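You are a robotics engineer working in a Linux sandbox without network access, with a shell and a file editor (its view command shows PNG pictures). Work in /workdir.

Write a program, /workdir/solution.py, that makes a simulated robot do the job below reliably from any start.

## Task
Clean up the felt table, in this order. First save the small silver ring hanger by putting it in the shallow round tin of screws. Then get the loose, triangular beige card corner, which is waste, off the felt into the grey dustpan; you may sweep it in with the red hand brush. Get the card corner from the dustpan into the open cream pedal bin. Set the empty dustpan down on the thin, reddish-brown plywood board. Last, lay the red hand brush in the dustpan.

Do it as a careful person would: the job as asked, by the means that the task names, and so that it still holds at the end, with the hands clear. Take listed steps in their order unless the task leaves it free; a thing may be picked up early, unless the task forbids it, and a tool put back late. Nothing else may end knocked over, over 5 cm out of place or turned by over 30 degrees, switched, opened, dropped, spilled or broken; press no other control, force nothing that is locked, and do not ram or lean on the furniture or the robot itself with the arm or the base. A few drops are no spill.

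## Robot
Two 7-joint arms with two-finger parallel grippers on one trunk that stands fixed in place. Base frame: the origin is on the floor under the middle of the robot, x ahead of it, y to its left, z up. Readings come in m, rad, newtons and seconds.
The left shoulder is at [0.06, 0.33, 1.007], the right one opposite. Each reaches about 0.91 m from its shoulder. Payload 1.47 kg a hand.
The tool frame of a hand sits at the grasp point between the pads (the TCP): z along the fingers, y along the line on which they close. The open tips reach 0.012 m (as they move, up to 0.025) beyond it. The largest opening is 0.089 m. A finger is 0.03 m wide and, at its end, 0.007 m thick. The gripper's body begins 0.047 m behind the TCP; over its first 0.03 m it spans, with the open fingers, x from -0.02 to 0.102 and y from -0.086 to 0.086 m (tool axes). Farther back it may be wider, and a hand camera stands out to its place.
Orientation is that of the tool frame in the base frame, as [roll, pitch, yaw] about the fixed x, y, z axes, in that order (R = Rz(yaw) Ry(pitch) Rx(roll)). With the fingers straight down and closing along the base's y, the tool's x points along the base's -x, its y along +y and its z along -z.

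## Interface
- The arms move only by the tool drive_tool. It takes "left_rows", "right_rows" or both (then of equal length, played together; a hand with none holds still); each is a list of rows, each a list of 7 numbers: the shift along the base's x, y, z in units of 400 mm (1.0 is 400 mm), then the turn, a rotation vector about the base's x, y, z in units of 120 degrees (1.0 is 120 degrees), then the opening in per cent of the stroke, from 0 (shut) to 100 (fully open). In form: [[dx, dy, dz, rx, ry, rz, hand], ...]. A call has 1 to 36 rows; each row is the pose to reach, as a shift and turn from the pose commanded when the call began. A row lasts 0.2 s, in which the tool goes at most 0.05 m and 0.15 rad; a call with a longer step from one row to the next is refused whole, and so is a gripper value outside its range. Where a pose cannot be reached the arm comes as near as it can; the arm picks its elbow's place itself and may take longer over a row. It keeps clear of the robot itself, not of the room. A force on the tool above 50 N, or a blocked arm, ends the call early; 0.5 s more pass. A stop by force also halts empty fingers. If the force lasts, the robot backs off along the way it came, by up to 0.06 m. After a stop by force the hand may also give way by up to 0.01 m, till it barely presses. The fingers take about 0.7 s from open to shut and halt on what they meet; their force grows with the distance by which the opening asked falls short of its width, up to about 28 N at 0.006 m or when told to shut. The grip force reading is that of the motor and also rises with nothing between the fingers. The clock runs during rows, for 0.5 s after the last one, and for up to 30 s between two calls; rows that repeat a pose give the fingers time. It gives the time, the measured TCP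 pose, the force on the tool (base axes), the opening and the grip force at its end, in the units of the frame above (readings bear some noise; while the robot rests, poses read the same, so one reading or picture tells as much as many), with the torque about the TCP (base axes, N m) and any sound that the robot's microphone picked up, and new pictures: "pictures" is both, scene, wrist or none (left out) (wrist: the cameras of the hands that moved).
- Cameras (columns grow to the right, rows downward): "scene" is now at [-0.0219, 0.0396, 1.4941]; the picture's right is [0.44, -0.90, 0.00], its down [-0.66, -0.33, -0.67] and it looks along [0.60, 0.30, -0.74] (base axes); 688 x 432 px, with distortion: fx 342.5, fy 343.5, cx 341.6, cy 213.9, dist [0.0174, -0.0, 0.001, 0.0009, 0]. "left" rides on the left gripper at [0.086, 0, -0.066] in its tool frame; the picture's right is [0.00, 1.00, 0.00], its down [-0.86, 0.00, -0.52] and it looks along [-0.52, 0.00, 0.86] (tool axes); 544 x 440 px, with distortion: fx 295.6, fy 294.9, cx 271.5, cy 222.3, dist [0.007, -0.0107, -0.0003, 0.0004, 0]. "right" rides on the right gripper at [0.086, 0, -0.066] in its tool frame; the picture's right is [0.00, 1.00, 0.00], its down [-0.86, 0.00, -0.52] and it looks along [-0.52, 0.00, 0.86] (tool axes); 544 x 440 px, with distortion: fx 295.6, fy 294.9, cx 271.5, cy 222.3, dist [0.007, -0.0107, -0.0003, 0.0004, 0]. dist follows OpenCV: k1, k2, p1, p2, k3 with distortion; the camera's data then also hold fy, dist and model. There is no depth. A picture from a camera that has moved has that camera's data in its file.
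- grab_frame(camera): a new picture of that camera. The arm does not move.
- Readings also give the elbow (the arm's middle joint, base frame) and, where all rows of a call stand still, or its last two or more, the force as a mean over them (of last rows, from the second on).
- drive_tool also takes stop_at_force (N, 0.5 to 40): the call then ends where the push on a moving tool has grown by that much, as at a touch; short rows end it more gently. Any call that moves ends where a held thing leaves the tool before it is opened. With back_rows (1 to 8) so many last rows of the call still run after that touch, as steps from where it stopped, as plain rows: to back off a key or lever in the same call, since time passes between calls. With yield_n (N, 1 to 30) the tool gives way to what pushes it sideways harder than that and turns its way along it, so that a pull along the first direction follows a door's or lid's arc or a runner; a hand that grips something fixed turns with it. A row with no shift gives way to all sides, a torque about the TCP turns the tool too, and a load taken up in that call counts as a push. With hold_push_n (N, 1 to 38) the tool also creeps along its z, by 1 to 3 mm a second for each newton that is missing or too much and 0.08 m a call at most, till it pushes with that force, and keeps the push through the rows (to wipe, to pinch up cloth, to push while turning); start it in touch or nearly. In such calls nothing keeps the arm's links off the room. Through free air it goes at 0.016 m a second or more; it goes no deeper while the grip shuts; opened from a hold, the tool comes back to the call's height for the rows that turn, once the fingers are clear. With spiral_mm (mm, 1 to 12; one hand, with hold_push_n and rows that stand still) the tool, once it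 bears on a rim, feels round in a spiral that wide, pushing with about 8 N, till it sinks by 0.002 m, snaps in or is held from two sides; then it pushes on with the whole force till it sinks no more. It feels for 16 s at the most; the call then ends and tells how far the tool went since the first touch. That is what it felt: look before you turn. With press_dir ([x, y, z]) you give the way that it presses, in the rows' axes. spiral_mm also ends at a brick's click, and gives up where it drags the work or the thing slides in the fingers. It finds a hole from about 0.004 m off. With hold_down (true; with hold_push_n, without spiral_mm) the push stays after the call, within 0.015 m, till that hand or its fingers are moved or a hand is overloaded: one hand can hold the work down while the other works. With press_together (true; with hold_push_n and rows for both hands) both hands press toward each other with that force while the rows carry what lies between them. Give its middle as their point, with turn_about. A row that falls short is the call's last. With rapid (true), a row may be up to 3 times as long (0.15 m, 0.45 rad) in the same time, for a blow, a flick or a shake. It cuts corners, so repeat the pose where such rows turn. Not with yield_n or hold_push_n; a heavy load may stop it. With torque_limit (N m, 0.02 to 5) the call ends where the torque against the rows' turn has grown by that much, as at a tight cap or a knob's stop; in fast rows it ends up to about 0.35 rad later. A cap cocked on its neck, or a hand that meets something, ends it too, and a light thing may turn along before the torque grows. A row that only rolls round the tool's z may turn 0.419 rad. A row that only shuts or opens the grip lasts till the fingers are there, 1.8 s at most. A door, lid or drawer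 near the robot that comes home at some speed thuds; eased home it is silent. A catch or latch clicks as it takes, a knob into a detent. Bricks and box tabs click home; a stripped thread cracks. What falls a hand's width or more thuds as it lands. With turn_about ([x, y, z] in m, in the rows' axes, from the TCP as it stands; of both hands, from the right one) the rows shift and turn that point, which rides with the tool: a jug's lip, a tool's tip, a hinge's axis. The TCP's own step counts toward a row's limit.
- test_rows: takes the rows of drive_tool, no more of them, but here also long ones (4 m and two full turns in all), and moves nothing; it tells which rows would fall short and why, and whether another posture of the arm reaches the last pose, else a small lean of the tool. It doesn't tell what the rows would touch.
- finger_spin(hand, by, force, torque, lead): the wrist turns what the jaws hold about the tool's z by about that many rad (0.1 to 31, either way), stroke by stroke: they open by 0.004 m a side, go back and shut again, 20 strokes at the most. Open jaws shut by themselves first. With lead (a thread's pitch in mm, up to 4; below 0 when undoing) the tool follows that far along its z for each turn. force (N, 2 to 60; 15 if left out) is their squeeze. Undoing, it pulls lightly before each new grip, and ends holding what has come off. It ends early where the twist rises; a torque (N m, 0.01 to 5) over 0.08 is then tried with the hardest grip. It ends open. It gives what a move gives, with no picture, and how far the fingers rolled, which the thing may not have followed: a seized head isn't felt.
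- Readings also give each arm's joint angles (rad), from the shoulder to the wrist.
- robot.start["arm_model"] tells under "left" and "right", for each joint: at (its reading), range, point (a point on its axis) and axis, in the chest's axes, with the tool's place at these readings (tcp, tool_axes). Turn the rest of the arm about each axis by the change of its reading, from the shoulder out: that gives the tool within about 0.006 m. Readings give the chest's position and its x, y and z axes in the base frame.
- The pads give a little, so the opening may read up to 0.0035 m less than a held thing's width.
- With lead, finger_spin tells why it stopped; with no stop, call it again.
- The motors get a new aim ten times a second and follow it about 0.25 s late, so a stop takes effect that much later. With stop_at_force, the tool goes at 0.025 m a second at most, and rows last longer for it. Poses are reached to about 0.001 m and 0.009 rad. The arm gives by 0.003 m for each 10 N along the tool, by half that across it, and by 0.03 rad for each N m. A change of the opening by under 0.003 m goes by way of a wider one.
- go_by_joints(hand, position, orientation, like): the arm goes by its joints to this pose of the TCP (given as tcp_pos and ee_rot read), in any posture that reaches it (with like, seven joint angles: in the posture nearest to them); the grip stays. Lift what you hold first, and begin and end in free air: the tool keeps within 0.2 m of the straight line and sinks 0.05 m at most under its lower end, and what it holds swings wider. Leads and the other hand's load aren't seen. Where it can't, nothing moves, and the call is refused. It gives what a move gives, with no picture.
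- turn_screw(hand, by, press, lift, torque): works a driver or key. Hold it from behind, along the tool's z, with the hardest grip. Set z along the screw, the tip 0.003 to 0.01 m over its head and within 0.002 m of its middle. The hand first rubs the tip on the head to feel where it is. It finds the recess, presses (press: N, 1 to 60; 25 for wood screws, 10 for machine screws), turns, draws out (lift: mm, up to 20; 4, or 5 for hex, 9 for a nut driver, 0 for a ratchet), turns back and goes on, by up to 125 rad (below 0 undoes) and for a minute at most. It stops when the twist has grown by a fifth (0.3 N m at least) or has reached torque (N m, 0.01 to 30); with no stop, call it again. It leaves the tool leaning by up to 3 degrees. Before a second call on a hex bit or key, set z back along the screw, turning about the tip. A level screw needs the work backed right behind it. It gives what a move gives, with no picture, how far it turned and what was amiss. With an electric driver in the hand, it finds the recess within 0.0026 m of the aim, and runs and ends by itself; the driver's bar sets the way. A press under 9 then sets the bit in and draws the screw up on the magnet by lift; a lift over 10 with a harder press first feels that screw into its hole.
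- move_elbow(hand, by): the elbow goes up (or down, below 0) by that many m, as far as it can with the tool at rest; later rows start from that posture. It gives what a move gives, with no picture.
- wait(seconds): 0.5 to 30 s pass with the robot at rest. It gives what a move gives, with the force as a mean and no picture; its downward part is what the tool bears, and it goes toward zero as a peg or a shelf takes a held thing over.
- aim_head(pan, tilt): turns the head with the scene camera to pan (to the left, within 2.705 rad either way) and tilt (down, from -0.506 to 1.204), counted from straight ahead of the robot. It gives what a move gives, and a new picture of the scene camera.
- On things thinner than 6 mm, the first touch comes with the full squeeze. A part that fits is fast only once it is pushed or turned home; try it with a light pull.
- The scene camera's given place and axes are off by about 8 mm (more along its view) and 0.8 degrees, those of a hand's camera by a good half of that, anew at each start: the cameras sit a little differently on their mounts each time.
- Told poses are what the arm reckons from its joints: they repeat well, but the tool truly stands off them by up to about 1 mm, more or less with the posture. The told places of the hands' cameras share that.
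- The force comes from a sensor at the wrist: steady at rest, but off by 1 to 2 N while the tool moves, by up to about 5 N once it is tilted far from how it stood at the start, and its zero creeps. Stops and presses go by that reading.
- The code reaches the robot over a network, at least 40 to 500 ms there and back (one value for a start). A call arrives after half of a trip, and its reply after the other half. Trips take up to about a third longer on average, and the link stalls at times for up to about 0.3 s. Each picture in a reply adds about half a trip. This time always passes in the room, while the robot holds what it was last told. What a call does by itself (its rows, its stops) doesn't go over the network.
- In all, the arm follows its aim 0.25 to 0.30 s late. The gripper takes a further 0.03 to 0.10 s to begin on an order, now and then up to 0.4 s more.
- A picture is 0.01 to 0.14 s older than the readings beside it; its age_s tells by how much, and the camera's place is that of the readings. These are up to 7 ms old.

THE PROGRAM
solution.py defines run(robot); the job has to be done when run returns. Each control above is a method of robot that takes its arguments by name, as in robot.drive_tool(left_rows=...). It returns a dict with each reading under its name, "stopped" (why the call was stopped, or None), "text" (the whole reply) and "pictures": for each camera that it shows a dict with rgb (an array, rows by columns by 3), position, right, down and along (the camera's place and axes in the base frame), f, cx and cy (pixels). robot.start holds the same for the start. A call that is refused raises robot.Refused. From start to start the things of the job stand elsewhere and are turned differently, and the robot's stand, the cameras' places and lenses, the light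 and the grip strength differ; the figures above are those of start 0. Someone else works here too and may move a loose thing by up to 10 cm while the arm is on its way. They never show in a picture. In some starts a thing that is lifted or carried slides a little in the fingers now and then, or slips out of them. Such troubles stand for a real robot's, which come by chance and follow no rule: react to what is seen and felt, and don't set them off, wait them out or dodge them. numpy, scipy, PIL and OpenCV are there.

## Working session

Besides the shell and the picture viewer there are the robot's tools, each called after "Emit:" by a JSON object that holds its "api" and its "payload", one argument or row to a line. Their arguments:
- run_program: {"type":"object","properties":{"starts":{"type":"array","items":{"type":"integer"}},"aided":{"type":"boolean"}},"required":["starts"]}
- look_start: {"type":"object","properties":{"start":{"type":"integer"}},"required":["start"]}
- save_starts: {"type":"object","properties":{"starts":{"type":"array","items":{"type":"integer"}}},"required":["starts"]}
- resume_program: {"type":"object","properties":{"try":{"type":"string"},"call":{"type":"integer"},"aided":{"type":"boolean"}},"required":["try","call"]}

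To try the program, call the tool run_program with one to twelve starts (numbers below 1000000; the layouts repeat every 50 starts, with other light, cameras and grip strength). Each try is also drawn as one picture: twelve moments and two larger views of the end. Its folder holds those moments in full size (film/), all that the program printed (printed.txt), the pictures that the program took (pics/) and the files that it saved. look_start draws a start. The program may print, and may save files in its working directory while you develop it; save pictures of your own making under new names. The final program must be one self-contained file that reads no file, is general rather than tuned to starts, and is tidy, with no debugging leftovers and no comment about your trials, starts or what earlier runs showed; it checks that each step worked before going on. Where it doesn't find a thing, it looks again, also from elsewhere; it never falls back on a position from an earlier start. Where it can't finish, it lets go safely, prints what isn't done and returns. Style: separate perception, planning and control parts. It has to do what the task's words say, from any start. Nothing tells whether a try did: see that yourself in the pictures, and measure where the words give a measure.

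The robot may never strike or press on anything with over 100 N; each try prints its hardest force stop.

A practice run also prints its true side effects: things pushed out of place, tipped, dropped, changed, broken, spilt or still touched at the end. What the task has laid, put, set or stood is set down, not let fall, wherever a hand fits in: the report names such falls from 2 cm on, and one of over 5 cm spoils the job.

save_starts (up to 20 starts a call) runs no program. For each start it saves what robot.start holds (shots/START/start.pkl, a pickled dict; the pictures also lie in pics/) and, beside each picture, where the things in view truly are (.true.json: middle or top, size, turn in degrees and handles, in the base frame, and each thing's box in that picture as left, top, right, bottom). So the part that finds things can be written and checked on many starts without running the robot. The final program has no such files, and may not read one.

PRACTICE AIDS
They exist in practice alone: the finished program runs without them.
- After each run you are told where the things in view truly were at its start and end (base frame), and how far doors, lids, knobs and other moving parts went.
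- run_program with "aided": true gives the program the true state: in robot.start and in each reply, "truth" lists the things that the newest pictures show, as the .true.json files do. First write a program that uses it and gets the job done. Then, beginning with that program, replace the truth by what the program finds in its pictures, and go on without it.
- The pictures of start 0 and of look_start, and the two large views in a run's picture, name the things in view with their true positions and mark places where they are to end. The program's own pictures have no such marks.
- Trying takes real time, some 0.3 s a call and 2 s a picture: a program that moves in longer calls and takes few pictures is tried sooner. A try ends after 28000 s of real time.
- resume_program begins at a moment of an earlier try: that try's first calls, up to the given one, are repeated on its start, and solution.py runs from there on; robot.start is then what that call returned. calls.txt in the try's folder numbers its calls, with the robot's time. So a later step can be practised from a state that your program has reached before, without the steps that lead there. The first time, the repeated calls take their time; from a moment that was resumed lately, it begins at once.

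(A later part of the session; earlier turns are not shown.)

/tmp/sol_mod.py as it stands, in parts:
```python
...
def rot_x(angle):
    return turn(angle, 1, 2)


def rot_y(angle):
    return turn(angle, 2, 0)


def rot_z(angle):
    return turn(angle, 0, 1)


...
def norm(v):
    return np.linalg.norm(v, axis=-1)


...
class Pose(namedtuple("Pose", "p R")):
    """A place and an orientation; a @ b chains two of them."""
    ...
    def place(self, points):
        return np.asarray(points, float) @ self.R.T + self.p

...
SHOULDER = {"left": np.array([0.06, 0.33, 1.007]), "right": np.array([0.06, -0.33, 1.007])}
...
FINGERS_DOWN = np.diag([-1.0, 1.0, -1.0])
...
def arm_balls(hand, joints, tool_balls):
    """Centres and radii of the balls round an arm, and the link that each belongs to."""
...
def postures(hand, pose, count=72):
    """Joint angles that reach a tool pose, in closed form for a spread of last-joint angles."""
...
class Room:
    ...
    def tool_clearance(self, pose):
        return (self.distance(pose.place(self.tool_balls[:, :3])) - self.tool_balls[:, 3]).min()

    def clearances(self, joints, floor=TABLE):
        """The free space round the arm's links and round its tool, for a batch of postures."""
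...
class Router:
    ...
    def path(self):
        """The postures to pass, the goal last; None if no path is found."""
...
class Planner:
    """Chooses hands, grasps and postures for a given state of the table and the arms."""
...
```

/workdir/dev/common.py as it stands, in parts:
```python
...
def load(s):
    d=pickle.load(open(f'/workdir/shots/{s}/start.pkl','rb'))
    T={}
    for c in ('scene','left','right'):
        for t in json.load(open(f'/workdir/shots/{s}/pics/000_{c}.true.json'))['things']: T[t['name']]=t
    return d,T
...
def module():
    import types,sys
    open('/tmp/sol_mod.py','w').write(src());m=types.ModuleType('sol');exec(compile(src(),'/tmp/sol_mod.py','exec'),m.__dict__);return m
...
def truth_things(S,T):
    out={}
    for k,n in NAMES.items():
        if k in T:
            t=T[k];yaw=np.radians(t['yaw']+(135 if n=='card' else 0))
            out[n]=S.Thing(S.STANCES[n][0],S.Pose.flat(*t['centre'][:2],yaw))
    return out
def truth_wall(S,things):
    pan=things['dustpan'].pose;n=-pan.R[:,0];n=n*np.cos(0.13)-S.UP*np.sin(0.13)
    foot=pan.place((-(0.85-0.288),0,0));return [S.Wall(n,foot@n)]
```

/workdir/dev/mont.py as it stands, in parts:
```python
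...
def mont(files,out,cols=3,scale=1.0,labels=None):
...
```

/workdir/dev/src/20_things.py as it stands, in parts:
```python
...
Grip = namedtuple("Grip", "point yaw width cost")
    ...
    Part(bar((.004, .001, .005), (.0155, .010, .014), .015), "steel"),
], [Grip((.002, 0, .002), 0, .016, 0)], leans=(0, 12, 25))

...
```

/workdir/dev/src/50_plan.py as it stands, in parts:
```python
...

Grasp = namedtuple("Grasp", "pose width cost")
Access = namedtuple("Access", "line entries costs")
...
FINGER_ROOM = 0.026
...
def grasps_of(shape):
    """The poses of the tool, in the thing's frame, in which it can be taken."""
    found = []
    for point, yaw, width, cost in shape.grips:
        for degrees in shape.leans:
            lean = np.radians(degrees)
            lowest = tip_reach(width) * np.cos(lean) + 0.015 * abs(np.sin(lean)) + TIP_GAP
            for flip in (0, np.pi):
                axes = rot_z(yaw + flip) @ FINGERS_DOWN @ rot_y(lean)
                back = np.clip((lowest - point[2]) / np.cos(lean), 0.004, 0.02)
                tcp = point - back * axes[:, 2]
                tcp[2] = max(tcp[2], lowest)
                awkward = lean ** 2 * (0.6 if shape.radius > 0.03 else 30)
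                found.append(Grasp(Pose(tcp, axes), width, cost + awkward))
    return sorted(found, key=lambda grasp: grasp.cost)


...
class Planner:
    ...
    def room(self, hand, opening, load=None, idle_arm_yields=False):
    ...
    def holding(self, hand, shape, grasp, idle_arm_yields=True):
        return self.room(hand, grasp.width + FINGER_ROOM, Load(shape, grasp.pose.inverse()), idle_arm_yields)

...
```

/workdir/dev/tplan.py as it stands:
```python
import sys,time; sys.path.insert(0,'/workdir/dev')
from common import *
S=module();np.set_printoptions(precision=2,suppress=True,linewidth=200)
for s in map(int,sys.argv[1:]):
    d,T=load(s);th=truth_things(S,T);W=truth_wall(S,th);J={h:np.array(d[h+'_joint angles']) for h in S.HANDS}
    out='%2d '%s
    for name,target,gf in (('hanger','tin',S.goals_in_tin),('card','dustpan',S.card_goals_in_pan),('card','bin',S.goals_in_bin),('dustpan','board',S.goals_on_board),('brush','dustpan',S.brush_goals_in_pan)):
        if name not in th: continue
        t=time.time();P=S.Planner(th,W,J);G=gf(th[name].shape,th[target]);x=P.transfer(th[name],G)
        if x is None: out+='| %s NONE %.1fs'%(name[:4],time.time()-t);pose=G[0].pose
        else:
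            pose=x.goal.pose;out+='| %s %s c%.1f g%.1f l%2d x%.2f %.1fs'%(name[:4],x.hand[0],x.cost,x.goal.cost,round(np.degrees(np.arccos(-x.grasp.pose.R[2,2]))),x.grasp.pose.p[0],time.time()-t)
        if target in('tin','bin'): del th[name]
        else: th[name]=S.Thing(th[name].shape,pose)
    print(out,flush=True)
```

View /workdir/view/a.png

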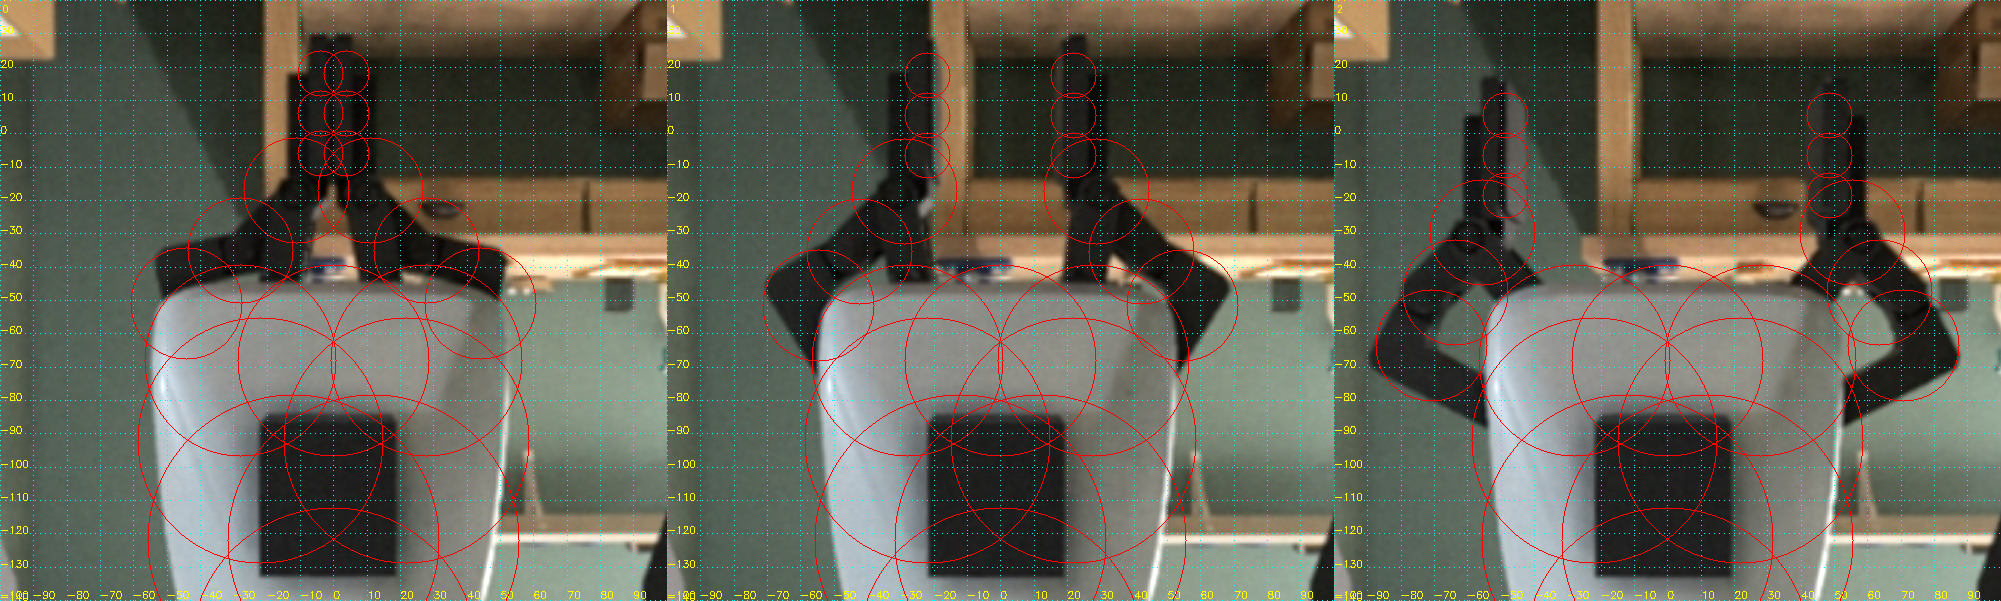

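```bash
cd /workdir; python3 - <<'E'
import re
p='dev/src/50_plan.py';s=open(p).read()
s=s.replace('Grasp = namedtuple("Grasp", "pose width cost")','Grasp = namedtuple("Grasp", "pose width opening cost")')
s=s.replace('found.append(Grasp(Pose(tcp, axes), width, cost + awkward))','found.append(Grasp(Pose(tcp, axes), width, width + min(width, FINGER_ROOM), cost + awkward))')
s=s.replace('self.room(hand, grasp.width + FINGER_ROOM, Load','self.room(hand, grasp.opening, Load')
s=s.replace('(0.6 if shape.radius > 0.03 else 30)','(0.6 if shape.radius > 0.06 else 4 if shape.radius > 0.03 else 30)')
open(p,'w').write(s)
p='dev/src/20_things.py';s=open(p).read()
s=s.replace('[Grip((.002, 0, .002), 0, .016, 0)]','[Grip((.004, 0, .002), 0, .016, 0), Grip((.010, 0, .002), 0, .016, .2)]')
open(p,'w').write(s)
E
export OMP_NUM_THREADS=1; (timeout 550 python3 dev/tplan.py $(seq 0 19) > /tmp/a.txt &  timeout 550 python3 dev/tplan.py $(seq 20 39) > /tmp/b.txt; wait); cat /tmp/a.txt /tmp/b.txt
```

```text
 0 | hang l c2.8 g0.5 l12 x0.01 0.4s| card l c0.2 g0.0 l 0 x0.00 0.3s| card l c0.4 g0.1 l 0 x0.00 1.0s| dust l c3.5 g1.8 l 0 x-0.10 2.4s| brus NONE 0.1s
 1 | hang l c0.6 g0.0 l 0 x0.01 0.2s| card l c0.4 g0.0 l 0 x0.00 0.7s| card l c0.5 g0.0 l 0 x0.00 0.7s| dust l c0.6 g0.0 l 0 x-0.07 1.0s| brus l c1.7 g0.3 l45 x0.03 0.5s
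 2 | hang l c0.5 g0.0 l 0 x0.00 0.3s| card l c0.3 g0.0 l 0 x0.00 0.3s| card l c0.5 g0.0 l 0 x0.00 1.5s| dust NONE 0.0s| brus l c5.9 g0.7 l72 x0.04 0.6s
 3 | hang l c0.6 g0.0 l 0 x0.01 0.2s| card r c0.3 g0.0 l 0 x0.00 0.5s| card l c0.5 g0.0 l 0 x0.00 0.8s| dust l c0.9 g0.0 l15 x-0.08 0.9s| brus l c2.4 g1.2 l45 x0.08 0.4s
 4 | hang l c0.7 g0.0 l 0 x0.01 0.3s| card r c0.7 g0.0 l15 x0.00 0.4s| card l c0.5 g0.0 l 0 x0.00 0.6s| dust l c0.6 g0.0 l 0 x-0.07 1.3s| brus l c2.2 g0.3 l45 x0.11 0.8s
 5 | hang l c0.7 g0.0 l 0 x0.01 0.4s| card r c0.5 g0.0 l 0 x0.00 0.9s| card l c0.8 g0.0 l 0 x0.00 1.2s| dust l c0.9 g0.0 l 0 x-0.07 1.0s| brus l c1.4 g0.3 l30 x0.03 1.3s
 6 | hang l c0.9 g0.0 l 0 x0.01 0.4s| card l c0.3 g0.0 l 0 x0.00 0.3s| card l c0.6 g0.0 l 0 x0.00 0.9s| dust l c0.7 g0.0 l30 x-0.07 1.1s| brus l c1.1 g0.3 l30 x0.04 0.9s
 7 | hang l c0.7 g0.0 l 0 x0.01 0.2s| card l c0.4 g0.0 l 0 x0.00 0.5s| card l c0.7 g0.0 l 0 x0.00 1.3s| dust l c0.8 g0.0 l 0 x-0.07 1.2s| brus l c3.1 g0.3 l30 x0.11 0.5s
 8 | hang l c0.7 g0.0 l 0 x0.01 0.2s| card l c0.4 g0.0 l 0 x0.00 0.6s| card l c0.5 g0.0 l 0 x0.00 1.1s| dust l c2.0 g1.2 l 0 x-0.07 2.3s| brus NONE 0.1s
 9 | hang r c0.4 g0.0 l 0 x0.00 0.2s| card r c0.4 g0.0 l 0 x0.00 0.2s| card r c0.6 g0.1 l 0 x0.00 1.1s| dust r c1.3 g0.5 l 0 x-0.07 0.6s
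10 | hang l c0.8 g0.0 l 0 x0.01 0.4s| card l c0.5 g0.0 l 0 x0.00 0.6s| card l c0.9 g0.0 l 0 x0.00 1.8s| dust l c0.8 g0.0 l15 x-0.07 1.2s| brus l c2.4 g0.3 l60 x0.12 0.1s
11 | hang l c0.6 g0.0 l 0 x0.01 0.3s| card l c0.3 g0.0 l 0 x0.00 0.2s| card l c0.4 g0.0 l 0 x0.00 0.5s| dust l c0.6 g0.0 l15 x-0.07 1.1s| brus l c2.8 g0.3 l60 x0.07 0.2s
12 | hang l c0.6 g0.0 l 0 x0.01 0.3s| card l c0.4 g0.0 l 0 x0.00 0.8s| card l c0.5 g0.0 l 0 x0.00 0.7s| dust l c0.6 g0.0 l15 x-0.07 1.1s| brus l c1.8 g0.3 l45 x0.03 0.6s
13 | hang l c0.6 g0.0 l 0 x0.00 0.4s| card l c0.3 g0.0 l 0 x0.00 0.2s| card l c0.5 g0.0 l 0 x0.00 1.3s| dust NONE 0.0s| brus l c2.5 g0.3 l30 x0.11 1.1s
14 | hang l c0.6 g0.0 l 0 x0.01 0.3s| card l c0.6 g0.0 l 0 x0.00 0.5s| card l c0.8 g0.1 l 0 x0.00 2.0s| dust l c0.9 g0.0 l 0 x-0.07 0.8s| brus l c2.2 g0.5 l60 x0.04 0.4s
15 | hang l c7.1 g0.5 l25 x-0.00 0.3s| card r c0.4 g0.0 l 0 x0.00 0.1s| card l c0.4 g0.1 l 0 x0.00 0.8s| dust l c2.9 g1.2 l15 x-0.08 2.2s| brus l c4.8 g1.2 l60 x0.12 0.7s
16 | hang l c0.7 g0.0 l 0 x0.01 0.4s| card l c0.4 g0.0 l 0 x0.00 0.6s| card l c0.7 g0.1 l 0 x0.00 1.0s| dust l c0.6 g0.0 l15 x-0.07 1.0s| brus NONE 0.1s
17 | hang l c0.7 g0.0 l 0 x0.01 0.4s| card l c0.5 g0.0 l 0 x0.00 0.8s| card l c0.8 g0.0 l 0 x0.00 0.9s| dust l c0.9 g0.0 l 0 x-0.07 1.1s| brus NONE 0.1s
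18 | hang l c0.5 g0.0 l 0 x0.01 0.2s| card l c0.7 g0.0 l15 x0.00 0.9s| card l c0.9 g0.1 l 0 x0.00 2.9s| dust l c0.6 g0.0 l 0 x-0.07 0.6s
19 | hang l c0.5 g0.0 l 0 x0.01 0.2s| card l c0.3 g0.0 l 0 x0.00 0.3s| card l c0.7 g0.0 l 0 x0.00 1.3s| dust l c0.7 g0.0 l15 x-0.07 1.1s| brus l c0.8 g0.3 l 0 x0.04 1.4s
20 | hang l c0.7 g0.0 l 0 x0.01 0.3s| card r c0.6 g0.0 l 0 x0.00 1.3s| card l c0.8 g0.0 l 0 x0.00 1.5s| dust l c0.8 g0.0 l 0 x-0.07 1.3s| brus l c0.7 g0.3 l 0 x0.04 1.2s
21 | hang r c0.6 g0.0 l 0 x0.01 0.5s| card l c0.3 g0.0 l 0 x0.00 0.3s| card l c0.5 g0.0 l 0 x0.00 1.4s| dust l c0.6 g0.0 l15 x-0.07 1.3s| brus l c1.6 g0.3 l60 x0.03 1.1s
22 | hang l c0.7 g0.0 l 0 x0.01 0.3s| card r c0.5 g0.0 l 0 x0.00 0.6s| card l c0.8 g0.1 l 0 x0.00 1.5s| dust l c0.8 g0.0 l15 x-0.08 1.0s| brus l c1.2 g0.3 l45 x0.03 0.5s
23 | hang l c0.6 g0.0 l 0 x0.01 0.2s| card r c0.5 g0.0 l 0 x0.00 0.8s| card l c0.8 g0.0 l 0 x0.00 0.9s| dust l c0.6 g0.0 l 0 x-0.07 1.0s| brus NONE 0.1s
24 | hang l c0.6 g0.0 l 0 x0.01 0.3s| card r c0.6 g0.0 l 0 x0.00 0.8s| card l c0.8 g0.1 l 0 x0.00 1.4s| dust l c0.7 g0.0 l15 x-0.08 1.0s| brus l c0.8 g0.3 l 0 x0.04 1.1s
25 | hang l c0.8 g0.0 l 0 x0.01 0.4s| card r c0.9 g0.0 l15 x-0.00 1.5s| card l c0.9 g0.0 l 0 x0.00 1.9s| dust l c0.9 g0.0 l15 x-0.07 1.2s| brus l c1.6 g0.3 l15 x-0.04 1.2s
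26 | hang l c0.6 g0.0 l 0 x0.01 0.2s| card l c0.5 g0.0 l 0 x0.00 0.7s| card l c0.5 g0.0 l 0 x0.00 1.0s| dust l c0.7 g0.0 l 0 x-0.07 0.9s| brus NONE 0.1s
27 | hang l c0.5 g0.0 l 0 x0.01 0.2s| card l c0.6 g0.0 l 0 x0.00 0.6s| card l c1.0 g0.1 l15 x0.00 3.3s| dust l c0.6 g0.0 l 0 x-0.07 0.7s| brus NONE 0.1s
28 | hang l c0.7 g0.0 l 0 x0.01 0.2s| card r c0.4 g0.0 l 0 x0.00 0.4s| card l c0.8 g0.0 l 0 x0.00 1.3s| dust l c0.7 g0.0 l15 x-0.07 1.0s| brus l c0.9 g0.3 l 0 x0.04 0.9s
29 | hang l c0.6 g0.0 l 0 x0.01 0.2s| card l c0.4 g0.0 l 0 x0.00 0.5s| card l c0.5 g0.0 l 0 x0.00 0.8s| dust l c0.6 g0.0 l15 x-0.07 0.9s| brus l c3.3 g0.3 l60 x-0.11 0.8s
30 | hang l c0.7 g0.0 l 0 x0.01 0.2s| card r c0.3 g0.0 l 0 x0.00 0.3s| card l c0.6 g0.0 l 0 x0.00 0.7s| dust l c0.8 g0.0 l 0 x-0.07 1.1s| brus l c1.6 g0.3 l30 x0.07 1.7s
31 | hang l c0.5 g0.0 l 0 x0.00 0.2s| card l c0.5 g0.0 l 0 x0.00 0.4s| card l c0.5 g0.0 l 0 x0.00 0.8s| dust NONE 0.0s
32 | hang l c0.8 g0.0 l 0 x0.01 0.4s| card l c0.3 g0.0 l 0 x0.00 0.3s| card l c0.5 g0.1 l 0 x0.00 1.5s| dust l c1.1 g0.0 l30 x-0.07 1.0s| brus NONE 0.1s
33 | hang l c0.5 g0.0 l 0 x0.01 0.2s| card l c0.5 g0.0 l 0 x0.00 0.8s| card l c0.5 g0.0 l 0 x0.00 0.7s| dust l c0.6 g0.0 l 0 x-0.07 1.1s| brus l c1.9 g0.3 l60 x0.03 0.3s
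34 | hang r c0.6 g0.0 l 0 x0.01 0.4s| card l c0.9 g0.0 l15 x0.00 0.7s| card l c0.6 g0.0 l 0 x0.00 0.9s| dust l c0.6 g0.0 l 0 x-0.07 1.2s| brus l c1.6 g0.3 l45 x0.03 0.7s
35 | hang l c0.5 g0.0 l 0 x0.01 0.2s| card r c0.4 g0.0 l 0 x0.00 0.7s| card l c0.5 g0.0 l 0 x0.00 0.9s| dust l c0.7 g0.0 l15 x-0.08 0.8s| brus NONE 0.1s
36 | hang l c0.6 g0.0 l 0 x0.01 0.4s| card l c0.5 g0.0 l 0 x0.00 0.5s| card l c0.6 g0.0 l 0 x0.00 0.8s| dust l c0.6 g0.0 l15 x-0.07 1.1s| brus l c1.1 g0.3 l15 x0.03 0.6s
37 | hang l c0.5 g0.0 l 0 x0.01 0.2s| card r c0.4 g0.0 l 0 x0.00 0.8s| card l c0.7 g0.1 l 0 x0.00 1.8s| dust l c0.7 g0.0 l15 x-0.08 0.8s| brus l c1.8 g0.3 l45 x0.07 0.5s
38 | hang l c0.6 g0.0 l 0 x0.01 0.2s| card l c0.5 g0.0 l 0 x0.00 0.4s| card l c0.6 g0.1 l 0 x0.00 0.8s| dust l c0.7 g0.0 l15 x-0.07 1.0s| brus NONE 0.1s
39 | hang l c0.6 g0.0 l 0 x0.01 0.4s| card l c0.5 g0.0 l 0 x0.00 0.5s| card l c0.6 g0.0 l 0 x0.00 1.5s| dust l c0.7 g0.0 l 0 x-0.07 1.1s| brus l c1.4 g0.3 l45 x0.03 1.0s
```

```bash
cd /workdir; cat > dev/topview.py <<'E'
import numpy as np,cv2
COL={'steel':(200,200,220),'card':(230,190,120),'grey':(150,150,150),'dark':(70,70,70),'red':(220,30,30),'bristle':(120,110,70),'wood':(150,80,40),'cream':(230,230,200)}
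def top(S,things,walls=(),arms=(),lo=(-0.15,-0.45),hi=(1.15,1.05),res=0.003):
    im=np.full((int((hi[0]-lo[0])/res),int((hi[1]-lo[1])/res),3),30,np.uint8)
    px=lambda P:np.round(np.stack([(hi[1]-P[...,1])/res,(hi[0]-P[...,0])/res],-1)).astype(np.int32)
    parts=[(t.pose.place(p.points),p.colour) for t in things.values() for p in t.shape.parts]
    for P,c in sorted(parts,key=lambda a:a[0][:,2].max()): cv2.fillConvexPoly(im,cv2.convexHull(px(P)),COL[c])
    for w in walls:
        n=w.normal[:2];p=n*(w.offset-0.8*w.normal[2])/(n@n);t=np.array([-n[1],n[0]]);cv2.line(im,tuple(px(p-3*t).tolist()),tuple(px(p+3*t).tolist()),(230,180,0),2)
    for h in S.HANDS:
        cv2.circle(im,tuple(px(S.SHOULDER[h]).tolist()),int(.896/res),(0,120,255),1);cv2.circle(im,tuple(px(S.SHOULDER[h]).tolist()),int(.064/res),(255,255,255),1)
    for h,q,tb in arms:
        c,r,_=S.arm_balls(h,q,tb)
        for a,b in zip(c,r): cv2.circle(im,tuple(px(a).tolist()),max(1,int(b/res)),(0,255,int(np.clip((a[2]-.8)*500,0,255))),1)
    return im
E
cat > dev/tfar.py <<'E'
import sys,time; sys.path.insert(0,'/workdir/dev')
from common import *;from topview import top;from mont import mont
S=module();np.set_printoptions(precision=3,suppress=True,linewidth=200)
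ims=[];lab=[]
for s in map(int,sys.argv[1:]):
    d,T=load(s);th=truth_things(S,T);W=truth_wall(S,th);J={h:np.array(d[h+'_joint angles']) for h in S.HANDS}
    P=S.Planner(th,W,J);arms=[];res={}
    if 'brush' in th:
      br=th['brush'];P.things={k:v for k,v in th.items() if k!='brush'};room=P.room('left',0.06,None,True)
      for x,z in ((.125,.056),(.08,.056),(.03,.056),(-.04,.061),(-.085,.063),(-.128,.066)):
        for lean in (0,20,40,55,70,85,-20,-40,-55,-70,-85):
          for mis in (0,-15,15,-30,30,-45,45):
            for roll in (0,-20,20,-40,40):
              if roll and abs(mis)>15: continue
              R=S.rot_x(np.radians(roll))@S.rot_z(np.radians(mis)+(np.pi if lean>=0 else 0))@S.FINGERS_DOWN@S.rot_y(np.radians(abs(lean)))
              pose=br.pose@S.Pose(np.array([x,0,z])-0.008*R[:,2],R)
              if S.norm(pose.p-S.SHOULDER['left'])>0.906 or room.tool_clearance(pose)<0: continue
              Q=S.postures('left',pose,48)
              if not len(Q): continue
              c=room.clearances(Q)[0];k=c.argmax();key=(abs(mis),abs(roll))
              if key not in res or c[k]>res[key][0]: res[key]=(c[k],x,lean,mis,roll,Q[k])
      print(s,' '.join('m%d r%d: %.0f(x%.2f l%d)'%(*k,v[0]*1000,v[1],v[2]) for k,v in sorted(res.items())),flush=True)
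      if res: arms=[('left',max(res.values(),key=lambda v:v[0])[5],room.tool_balls)]
    ims.append(top(S,th,W,arms));lab.append(s)
mont(ims,'view/a.png',4,1,lab)
E
export OMP_NUM_THREADS=1; timeout 550 python3 dev/tfar.py 0 8 16 17 23 26 27 32 35 38 2 13
```

```text
0 m0 r20: -45(x0.12 l-20) m0 r40: -26(x0.12 l-40) m15 r20: -31(x0.08 l-55) m15 r40: -28(x0.08 l-55) m30 r0: -31(x0.08 l-55) m45 r0: -36(x0.08 l-70)
8 m0 r20: 3(x0.12 l55) m0 r40: 26(x-0.09 l-20) m15 r0: -7(x0.08 l70) m15 r20: 20(x0.12 l55) m15 r40: 36(x-0.09 l-20) m30 r0: 27(x0.08 l70) m45 r0: 23(x0.12 l55)
16 m0 r20: -2(x0.03 l20) m0 r40: 68(x0.12 l0) m15 r0: -61(x0.08 l70) m15 r20: 43(x-0.13 l-40) m15 r40: 80(x0.03 l-20) m30 r0: 41(x-0.13 l-70) m45 r0: 68(x-0.09 l-70)
17 m0 r0: -65(x0.12 l-70) m0 r20: -6(x0.12 l-40) m0 r40: 30(x0.12 l-20) m15 r0: -10(x0.08 l-70) m15 r20: 15(x0.08 l-55) m15 r40: 39(x0.12 l-40) m30 r0: 27(x0.08 l-70) m45 r0: 31(x0.08 l-55)
23 m0 r40: 80(x0.12 l20) m15 r20: 53(x-0.04 l-40) m15 r40: 80(x0.12 l20) m30 r0: 52(x-0.04 l-70) m45 r0: 80(x0.12 l-55)
26 m0 r0: -44(x0.03 l70) m0 r20: -12(x0.03 l20) m0 r40: 54(x0.03 l0) m15 r0: -5(x0.08 l70) m15 r20: 33(x0.12 l55) m15 r40: 65(x-0.13 l-40) m30 r0: 36(x0.08 l70) m45 r0: 54(x0.08 l55)
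27 m0 r20: -37(x-0.04 l0) m0 r40: 52(x-0.04 l-20) m15 r0: -49(x0.08 l70) m15 r20: 18(x0.12 l55) m15 r40: 80(x-0.09 l-40) m30 r0: 18(x0.12 l55) m45 r0: 70(x-0.09 l-70)
32 m0 r0: -29(x0.12 l-55) m0 r20: 23(x0.12 l-40) m0 r40: 56(x0.12 l-40) m15 r0: 22(x0.12 l-55) m15 r20: 43(x0.12 l-55) m15 r40: 51(x0.12 l-40) m30 r0: 40(x0.12 l-55) m45 r0: 58(x0.12 l-55)
35 
38 m0 r0: -2(x0.12 l-70) m0 r20: 21(x0.12 l-55) m0 r40: 45(x0.12 l-20) m15 r0: 21(x0.08 l-55) m15 r20: 25(x0.12 l-55) m15 r40: 55(x0.12 l-20) m30 r0: 43(x0.12 l-70) m45 r0: 39(x0.12 l-70)
2 m0 r0: 13(x0.03 l-70) m0 r20: 32(x0.03 l-70) m0 r40: 53(x0.12 l0) m15 r0: 31(x0.03 l-70) m15 r20: 35(x0.03 l-55) m15 r40: 56(x0.08 l-20) m30 r0: 32(x0.03 l-40) m45 r0: 59(x0.08 l-70)
13 m0 r0: 55(x-0.04 l-20) m0 r20: 80(x0.08 l0) m0 r40: 80(x0.12 l0) m15 r0: 79(x-0.09 l-40) m15 r20: 80(x0.08 l0) m15 r40: 80(x0.12 l0) m30 r0: 80(x-0.09 l-40) m45 r0: 80(x-0.04 l-40)
```

View /workdir/view/a.png

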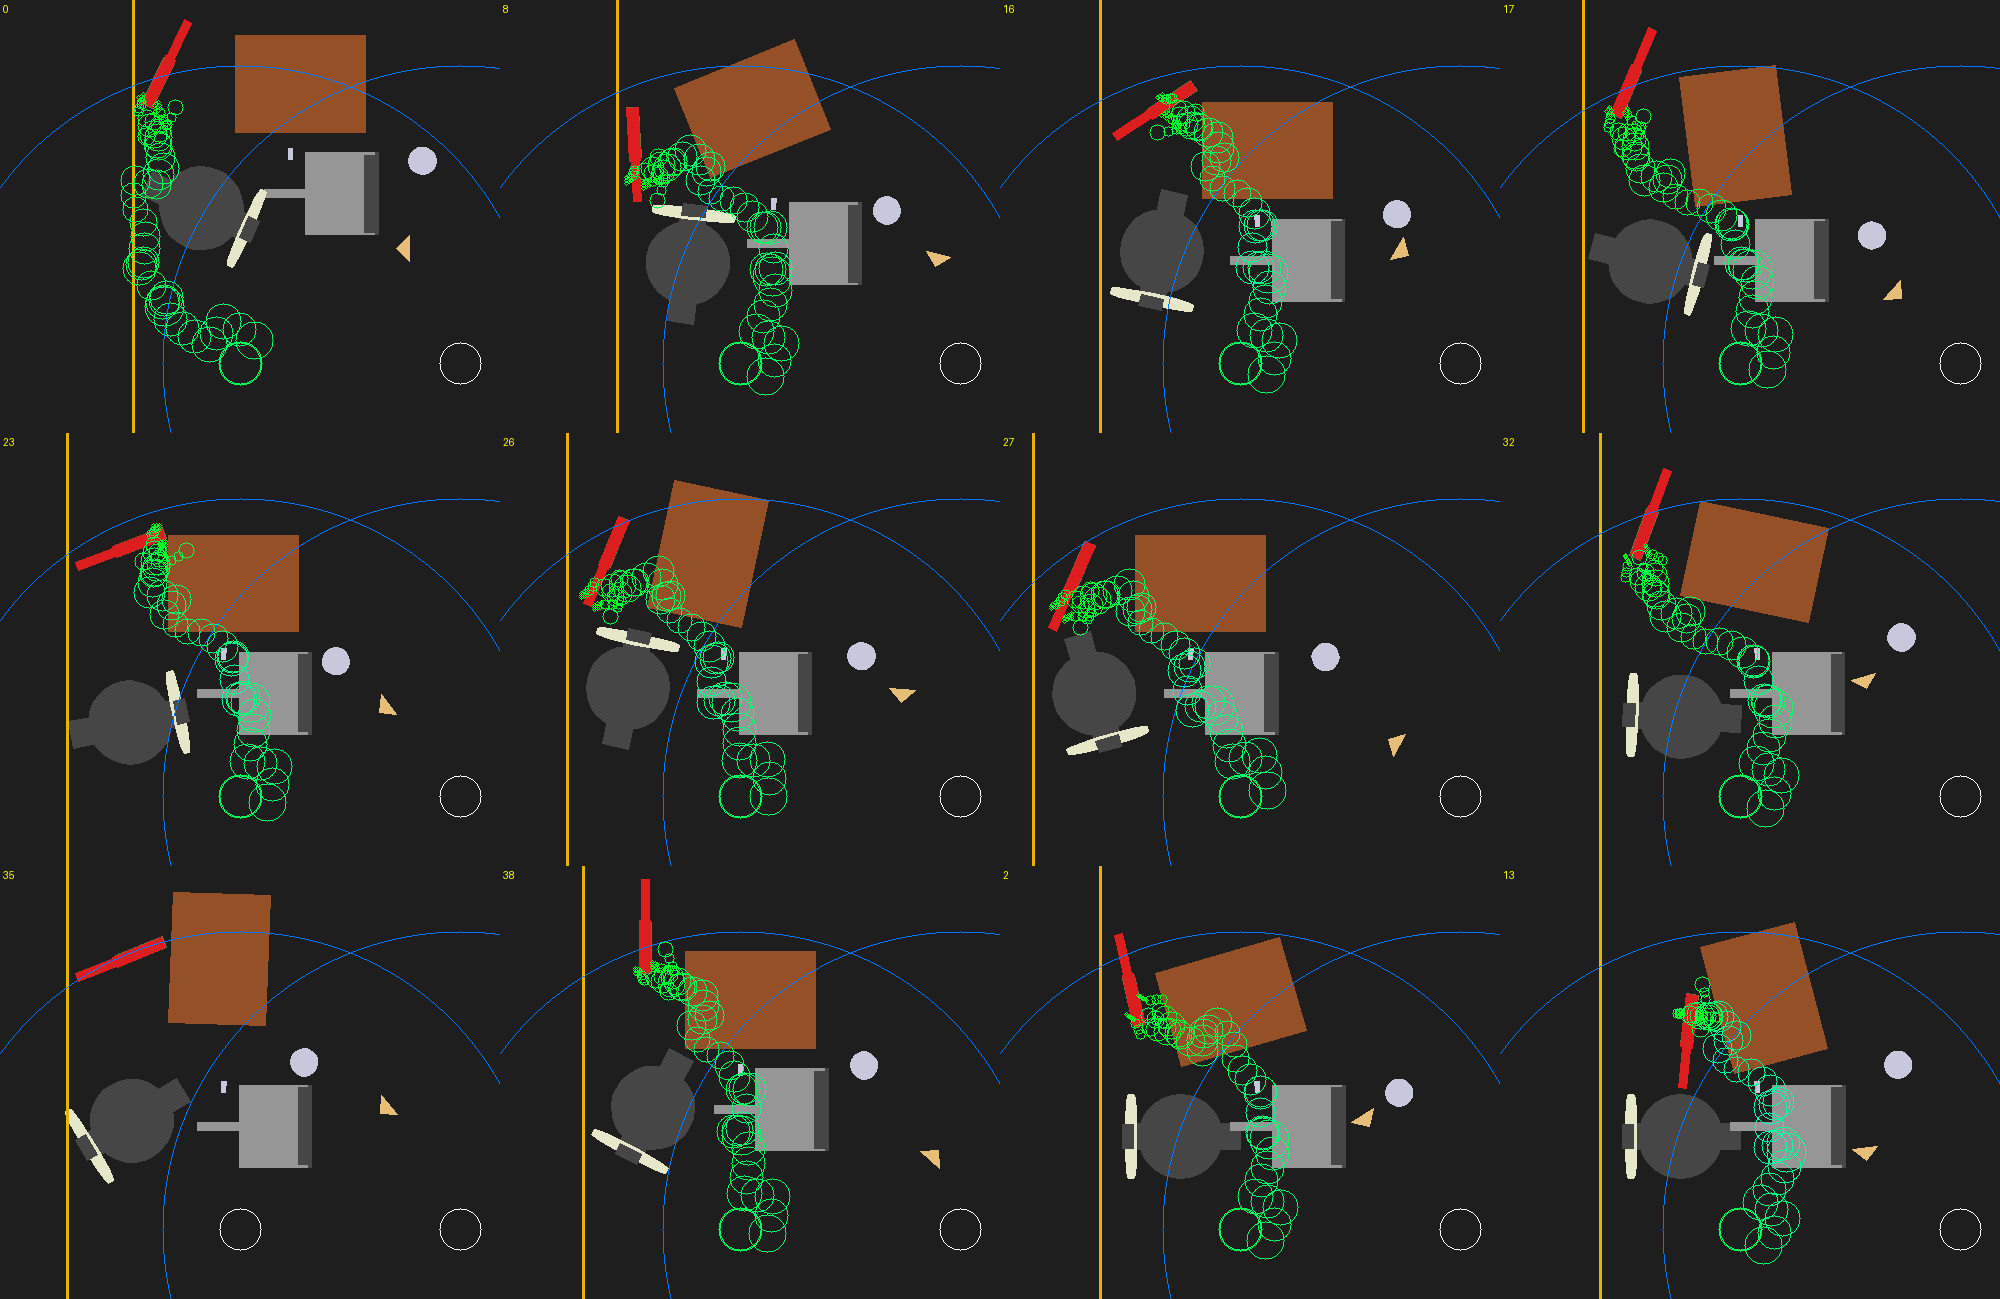

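```bash
cd /workdir; python3 - <<'E'
import json,glob
for s in (2,13,31):
  for c in ('scene','left','right'):
    for t in json.load(open(f'shots/{s}/pics/000_{c}.true.json'))['things']:
        if 'bin' in t['name']: print(s,c,t)
E
sed -n 1,60p runs/008_start13/calls.txt | cut -c1-220; cat runs/008_start13/printed.txt | cut -c1-300 | head -40
```

```text
2 scene {'name': 'pedal bin', 'centre': [0.34, 0.51, 0.972], 'size': [0.25, 0.25, 0.345], 'yaw': 0.0, 'tilt': 0, 'foot_top_z': [0.8, 1.145], 'box': [147, 92, 292, 258]}
2 scene {'name': 'pedal bin lid', 'centre': [0.34, 0.658, 1.274], 'handles': [[0.34, 0.655, 1.41]], 'moves': 'turns', 'axis': [-1.0, 0.0, 0.0], 'pivot': [0.34, 0.635, 1.149], 'now': 94.0, 'shut_open': [0.0, 94.0], 'box': [37, -9, 189, 114]}
2 left {'name': 'pedal bin', 'centre': [0.34, 0.51, 0.972], 'size': [0.25, 0.25, 0.345], 'yaw': 0.0, 'tilt': 0, 'foot_top_z': [0.8, 1.145], 'box': [346, 92, 549, 332]}
2 left {'name': 'pedal bin lid', 'centre': [0.34, 0.658, 1.274], 'handles': [[0.34, 0.655, 1.41]], 'moves': 'turns', 'axis': [-1.0, 0.0, 0.0], 'pivot': [0.34, 0.635, 1.149], 'now': 94.0, 'shut_open': [0.0, 94.0]}
2 right {'name': 'pedal bin', 'centre': [0.34, 0.51, 0.972], 'size': [0.25, 0.25, 0.345], 'yaw': 0.0, 'tilt': 0, 'foot_top_z': [0.8, 1.145]}
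2 right {'name': 'pedal bin lid', 'centre': [0.34, 0.658, 1.274], 'handles': [[0.34, 0.655, 1.41]], 'moves': 'turns', 'axis': [-1.0, 0.0, 0.0], 'pivot': [0.34, 0.635, 1.149], 'now': 94.0, 'shut_open': [0.0, 94.0]}
13 scene {'name': 'pedal bin', 'centre': [0.34, 0.51, 0.972], 'size': [0.25, 0.25, 0.345], 'yaw': 0.0, 'tilt': 0, 'foot_top_z': [0.8, 1.145], 'box': [225, 134, 328, 273]}
13 scene {'name': 'pedal bin lid', 'centre': [0.34, 0.658, 1.274], 'handles': [[0.34, 0.655, 1.41]], 'moves': 'turns', 'axis': [-1.0, 0.0, 0.0], 'pivot': [0.34, 0.635, 1.149], 'now': 94.0, 'shut_open': [0.0, 94.0], 'box': [169, 16, 265, 146]}
13 left {'name': 'pedal bin', 'centre': [0.34, 0.51, 0.972], 'size': [0.25, 0.25, 0.345], 'yaw': 0.0, 'tilt': 0, 'foot_top_z': [0.8, 1.145], 'box': [344, 97, 548, 340]}
13 left {'name': 'pedal bin lid', 'centre': [0.34, 0.658, 1.274], 'handles': [[0.34, 0.655, 1.41]], 'moves': 'turns', 'axis': [-1.0, 0.0, 0.0], 'pivot': [0.34, 0.635, 1.149], 'now': 94.0, 'shut_open': [0.0, 94.0]}
13 right {'name': 'pedal bin', 'centre': [0.34, 0.51, 0.972], 'size': [0.25, 0.25, 0.345], 'yaw': 0.0, 'tilt': 0, 'foot_top_z': [0.8, 1.145]}
13 right {'name': 'pedal bin lid', 'centre': [0.34, 0.658, 1.274], 'handles': [[0.34, 0.655, 1.41]], 'moves': 'turns', 'axis': [-1.0, 0.0, 0.0], 'pivot': [0.34, 0.635, 1.149], 'now': 94.0, 'shut_open': [0.0, 94.0]}
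31 scene {'name': 'pedal bin', 'centre': [0.34, 0.61, 0.972], 'size': [0.25, 0.25, 0.345], 'yaw': 0.0, 'tilt': 0, 'foot_top_z': [0.8, 1.145], 'box': [171, 60, 304, 230]}
31 left {'name': 'pedal bin', 'centre': [0.34, 0.61, 0.972], 'size': [0.25, 0.25, 0.345], 'yaw': 0.0, 'tilt': 0, 'foot_top_z': [0.8, 1.145], 'box': [384, 110, 549, 353]}
31 right {'name': 'pedal bin', 'centre': [0.34, 0.61, 0.972], 'size': [0.25, 0.25, 0.345], 'yaw': 0.0, 'tilt': 0, 'foot_top_z': [0.8, 1.145]}
1 2.4 s go_by_joints
2 3.5 s drive_tool
3 6.4 s drive_tool
4 7.7 s drive_tool
5 9.1 s drive_tool
6 10.9 s drive_tool
7 12.1 s drive_tool
8 13.5 s drive_tool
9 15.5 s drive_tool
10 16.6 s drive_tool
11 18.3 s drive_tool
12 20.3 s drive_tool
13 21.5 s drive_tool
14 22.9 s drive_tool
15 25.0 s drive_tool
16 26.2 s drive_tool
17 28.1 s go_by_joints
18 33.7 s go_by_joints
19 34.2 s grab_frame
20 38.2 s drive_tool
21 39.4 s drive_tool
22 39.8 s grab_frame
23 40.5 s grab_frame
24 42.3 s drive_tool
25 42.8 s grab_frame
26 43.4 s grab_frame
27 45.2 s drive_tool
28 45.7 s grab_frame
29 46.4 s grab_frame
30 50.4 s drive_tool
31 50.8 s grab_frame
32 52.8 s go_by_joints
33 56.3 s go_by_joints
34 56.8 s grab_frame
35 59.0 s go_by_joints
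36 59.4 s grab_frame
37 61.1 s go_by_joints
38 61.6 s grab_frame
39 62.3 s grab_frame
40 66.3 s go_by_joints
41 70.7 s go_by_joints
42 71.8 s drive_tool
43 73.3 s drive_tool
44 74.6 s drive_tool
45 76.9 s drive_tool
46 79.3 s drive_tool
47 82.2 s drive_tool
48 89.0 s go_by_joints
49 90.1 s drive_tool
50 91.5 s drive_tool
51 92.9 s drive_tool
52 95.2 s drive_tool
53 97.6 s drive_tool
54 100.6 s drive_tool
55 102.6 s go_by_joints
56 104.0 s go_by_joints
57 105.7 s go_by_joints
open 3.5 None p [0.3005, -0.3001, 0.8498] q [-0.382, -0.754, 0.586, 2.95, 0.497, 0.92, 2.896] E [-0.086, -0.24, 1.2509] F [0.1, -0.1, 0.0] M [0.02, 0.02, 0.01] w 0.089 0.0
touch 100 6.4 stopped in row 5 (right hand): the force on the tool changed by as much as was asked; the commanded pose now lies on the row's line, as far along as the tool got p [0.3001, -0.3002, 0.8123] q [-0.433, -0.628, 0.709, 2.993, 0.599, 0.747, 2.854] E [-0.053, -0.24, 1.268] F [0.2, -0.5, 1.0
time: 6.4
left_tcp_pos: [0.2159, 0.2376, 1.3362]
left_ee_rot: [-3.141, 0.0, 3.142]
left_wrist_force: [0.1, 0.1, 0.1]
left_moment: [-0.03, 0.02, 0.0]
left_gripper_width: 0.089
left_gripper_force: 0.1
left_joint angles: [0.962, -0.499, -0.162, 1.29, -0.108, 2.342, -2.4]
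left_elbow: [0.0129, 0.413, 1.289]
right_tcp_pos: [0.3001, -0.3002, 0.8123]
right_ee_rot: [-3.141, -0.002, 3.138]
right_wrist_force: [0.2, -0.5, 1.0]
right_moment: [-0.07, 0.01, -0.01]
right_gripper_width: 0.089
right_gripper_force: 0.1
right_joint angles: [-0.433, -0.628, 0.709, 2.993, 0.599, 0.747, 2.854]
right_elbow: [-0.053, -0.24, 1.268]
right joints allow a turn about the tool's z of: [0.349, -6.283]
chest position: [0.0001, -0.0001, 1.007]
chest axes: [[1.0, 0.0, 0.0], [0.0, 1.0, 0.0], [0.0, 0.0, 1.0]]
head pan, tilt: [0.604, 0.777]
stopped in row 5 (right hand): the force on the tool changed by as much as was asked; the commanded pose now lies on the row's line, as far along as the tool got
 7.7 None p [0.2996, -0.3002, 0.8321] q [-0.426, -0.716, 0.668, 2.974, 0.571, 0.855, 2.857] E [-0.073, -0.2341, 1.2551] F [-0.4, 0.1, -0.2] M [-0.03, -0.06, 0.0] w 0.089 0.0
open 9.1 None p [0.3, -0.2999, 0.8321] q [-0.426, -0.714, 0.668, 2.972, 0.571, 0.855, 2.857] E [-0.073, -0.2341, 1.2551] F [0.2, 0.2, 0.0] M [-0.03, 0.02, 0.0] w 0.0669 0.0
touch 75 10.9 stopped in row 2 (right hand): the force on the tool changed by as much as was asked; the commanded pose now lies on the row's line, as far along as the tool got p [0.2998, -0.3, 0.8195] q [-0.429, -0.661, 0.695, 2.986, 0.59, 0.789, 2.855] E [-0.061, -0.238, 1.2629] F [-0.1, 0.1, 1.1] 
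 12.1 None p [0.2993, -0.3001, 0.84] q [-0.424, -0.749, 0.654, 2.965, 0.56, 0.895, 2.859] E [-0.0809, -0.2319, 1.25] F [0.5, 0.1, -0.3] M [-0.02, 0.07, 0.0] w 0.0669 0.1
open 13.5 None p [0.2995, -0.3001, 0.84] q [-0.426, -0.745, 0.654, 2.964, 0.56, 0.895, 2.859] E [-0.08, -0.2321, 1.2509] F [-0.1, 0.3, -0.1] M [-0.05, -0.01, 0.0] w 0.0442 0.0
touch 50 15.5 stopped in row 3 (right hand): the force on the tool changed by as much as was asked; the commanded pose now lies on the row's line, as far along as the tool got p [0.3002, -0.3001, 0.8238] q [-0.429, -0.679, 0.688, 2.981, 0.585, 0.81, 2.855] E [-0.0649, -0.2359, 1.2609] F [0.2, -0.1, 
 16.6 None p [0.2995, -0.3, 0.8435] q [-0.424, -0.759, 0.648, 2.958, 0.555, 0.913, 2.859] E [-0.083, -0.23, 1.2481] F [-0.1, -0.1, 0.0] M [0.01, -0.01, 0.0] w 0.0442 0.0
open 18.3 None p [0.2996, -0.2999, 0.8435] q [-0.426, -0.757, 0.648, 2.957, 0.553, 0.913, 2.859] E [-0.083, -0.2299, 1.2491] F [0.0, 0.2, -0.3] M [-0.03, 0.01, 0.0] w 0.0221 0.1
touch 25 20.3 stopped in row 3 (right hand): the force on the tool changed by as much as was asked; the commanded pose now lies on the row's line, as far along as the tool got p [0.2996, -0.3002, 0.8254] q [-0.429, -0.689, 0.684, 2.981, 0.583, 0.82, 2.855] E [-0.0669, -0.2349, 1.2591] F [0.2, -0.2, 
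 21.5 None p [0.2996, -0.3002, 0.8456] q [-0.426, -0.766, 0.644, 2.957, 0.553, 0.922, 2.859] E [-0.0851, -0.2299, 1.2471] F [0.5, 0.0, 0.0] M [-0.01, 0.07, 0.0] w 0.0221 0.1
open 22.9 None p [0.2998, -0.3002, 0.8454] q [-0.428, -0.764, 0.646, 2.955, 0.552, 0.922, 2.859] E [-0.084, -0.23, 1.2482] F [0.0, -0.1, -0.1] M [0.01, 0.0, 0.0] w 0.0 22.8
touch 0 25.0 stopped in row 3 (right hand): the force on the tool changed by as much as was asked; the commanded pose now lies on the row's line, as far along as the tool got p [0.2996, -0.2999, 0.8247] q [-0.429, -0.686, 0.686, 2.983, 0.586, 0.817, 2.854] E [-0.0659, -0.236, 1.2589] F [0.2, -0.2, 0
 26.2 None p [0.2993, -0.2999, 0.8448] q [-0.426, -0.766, 0.646, 2.957, 0.555, 0.92, 2.859] E [-0.085, -0.23, 1.247] F [0.4, -0.1, -0.2] M [0.02, 0.07, -0.01] w 0.0 22.9
 38.2 None p [0.4003, -0.2203, 1.0] q [-0.511, -0.536, 0.686, 2.323, 0.349, 1.271, 1.567] E [-0.0239, -0.2451, 1.2801] F [0.2, 0.3, 0.0] M [-0.05, 0.05, 0.01] w 0.0 22.7
 39.4 None p [0.4004, -0.2202, 1.0001] q [-0.513, -0.538, 0.688, 2.323, 0.349, 1.271, 1.571] E [-0.0239, -0.2451, 1.2801] F [0.0, 0.1, -0.1] M [-0.02, 0.0, 0.01] w 0.0 22.8
 42.3 None p [0.4004, -0.2202, 1.0001] q [-0.51, -0.536, 0.686, 2.323, 0.349, 1.271, 1.562] E [-0.0239, -0.2451, 1.2801] F [0.1, 0.2, -0.1] M [-0.03, 0.02, 0.0] w 0.0358 0.0
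```

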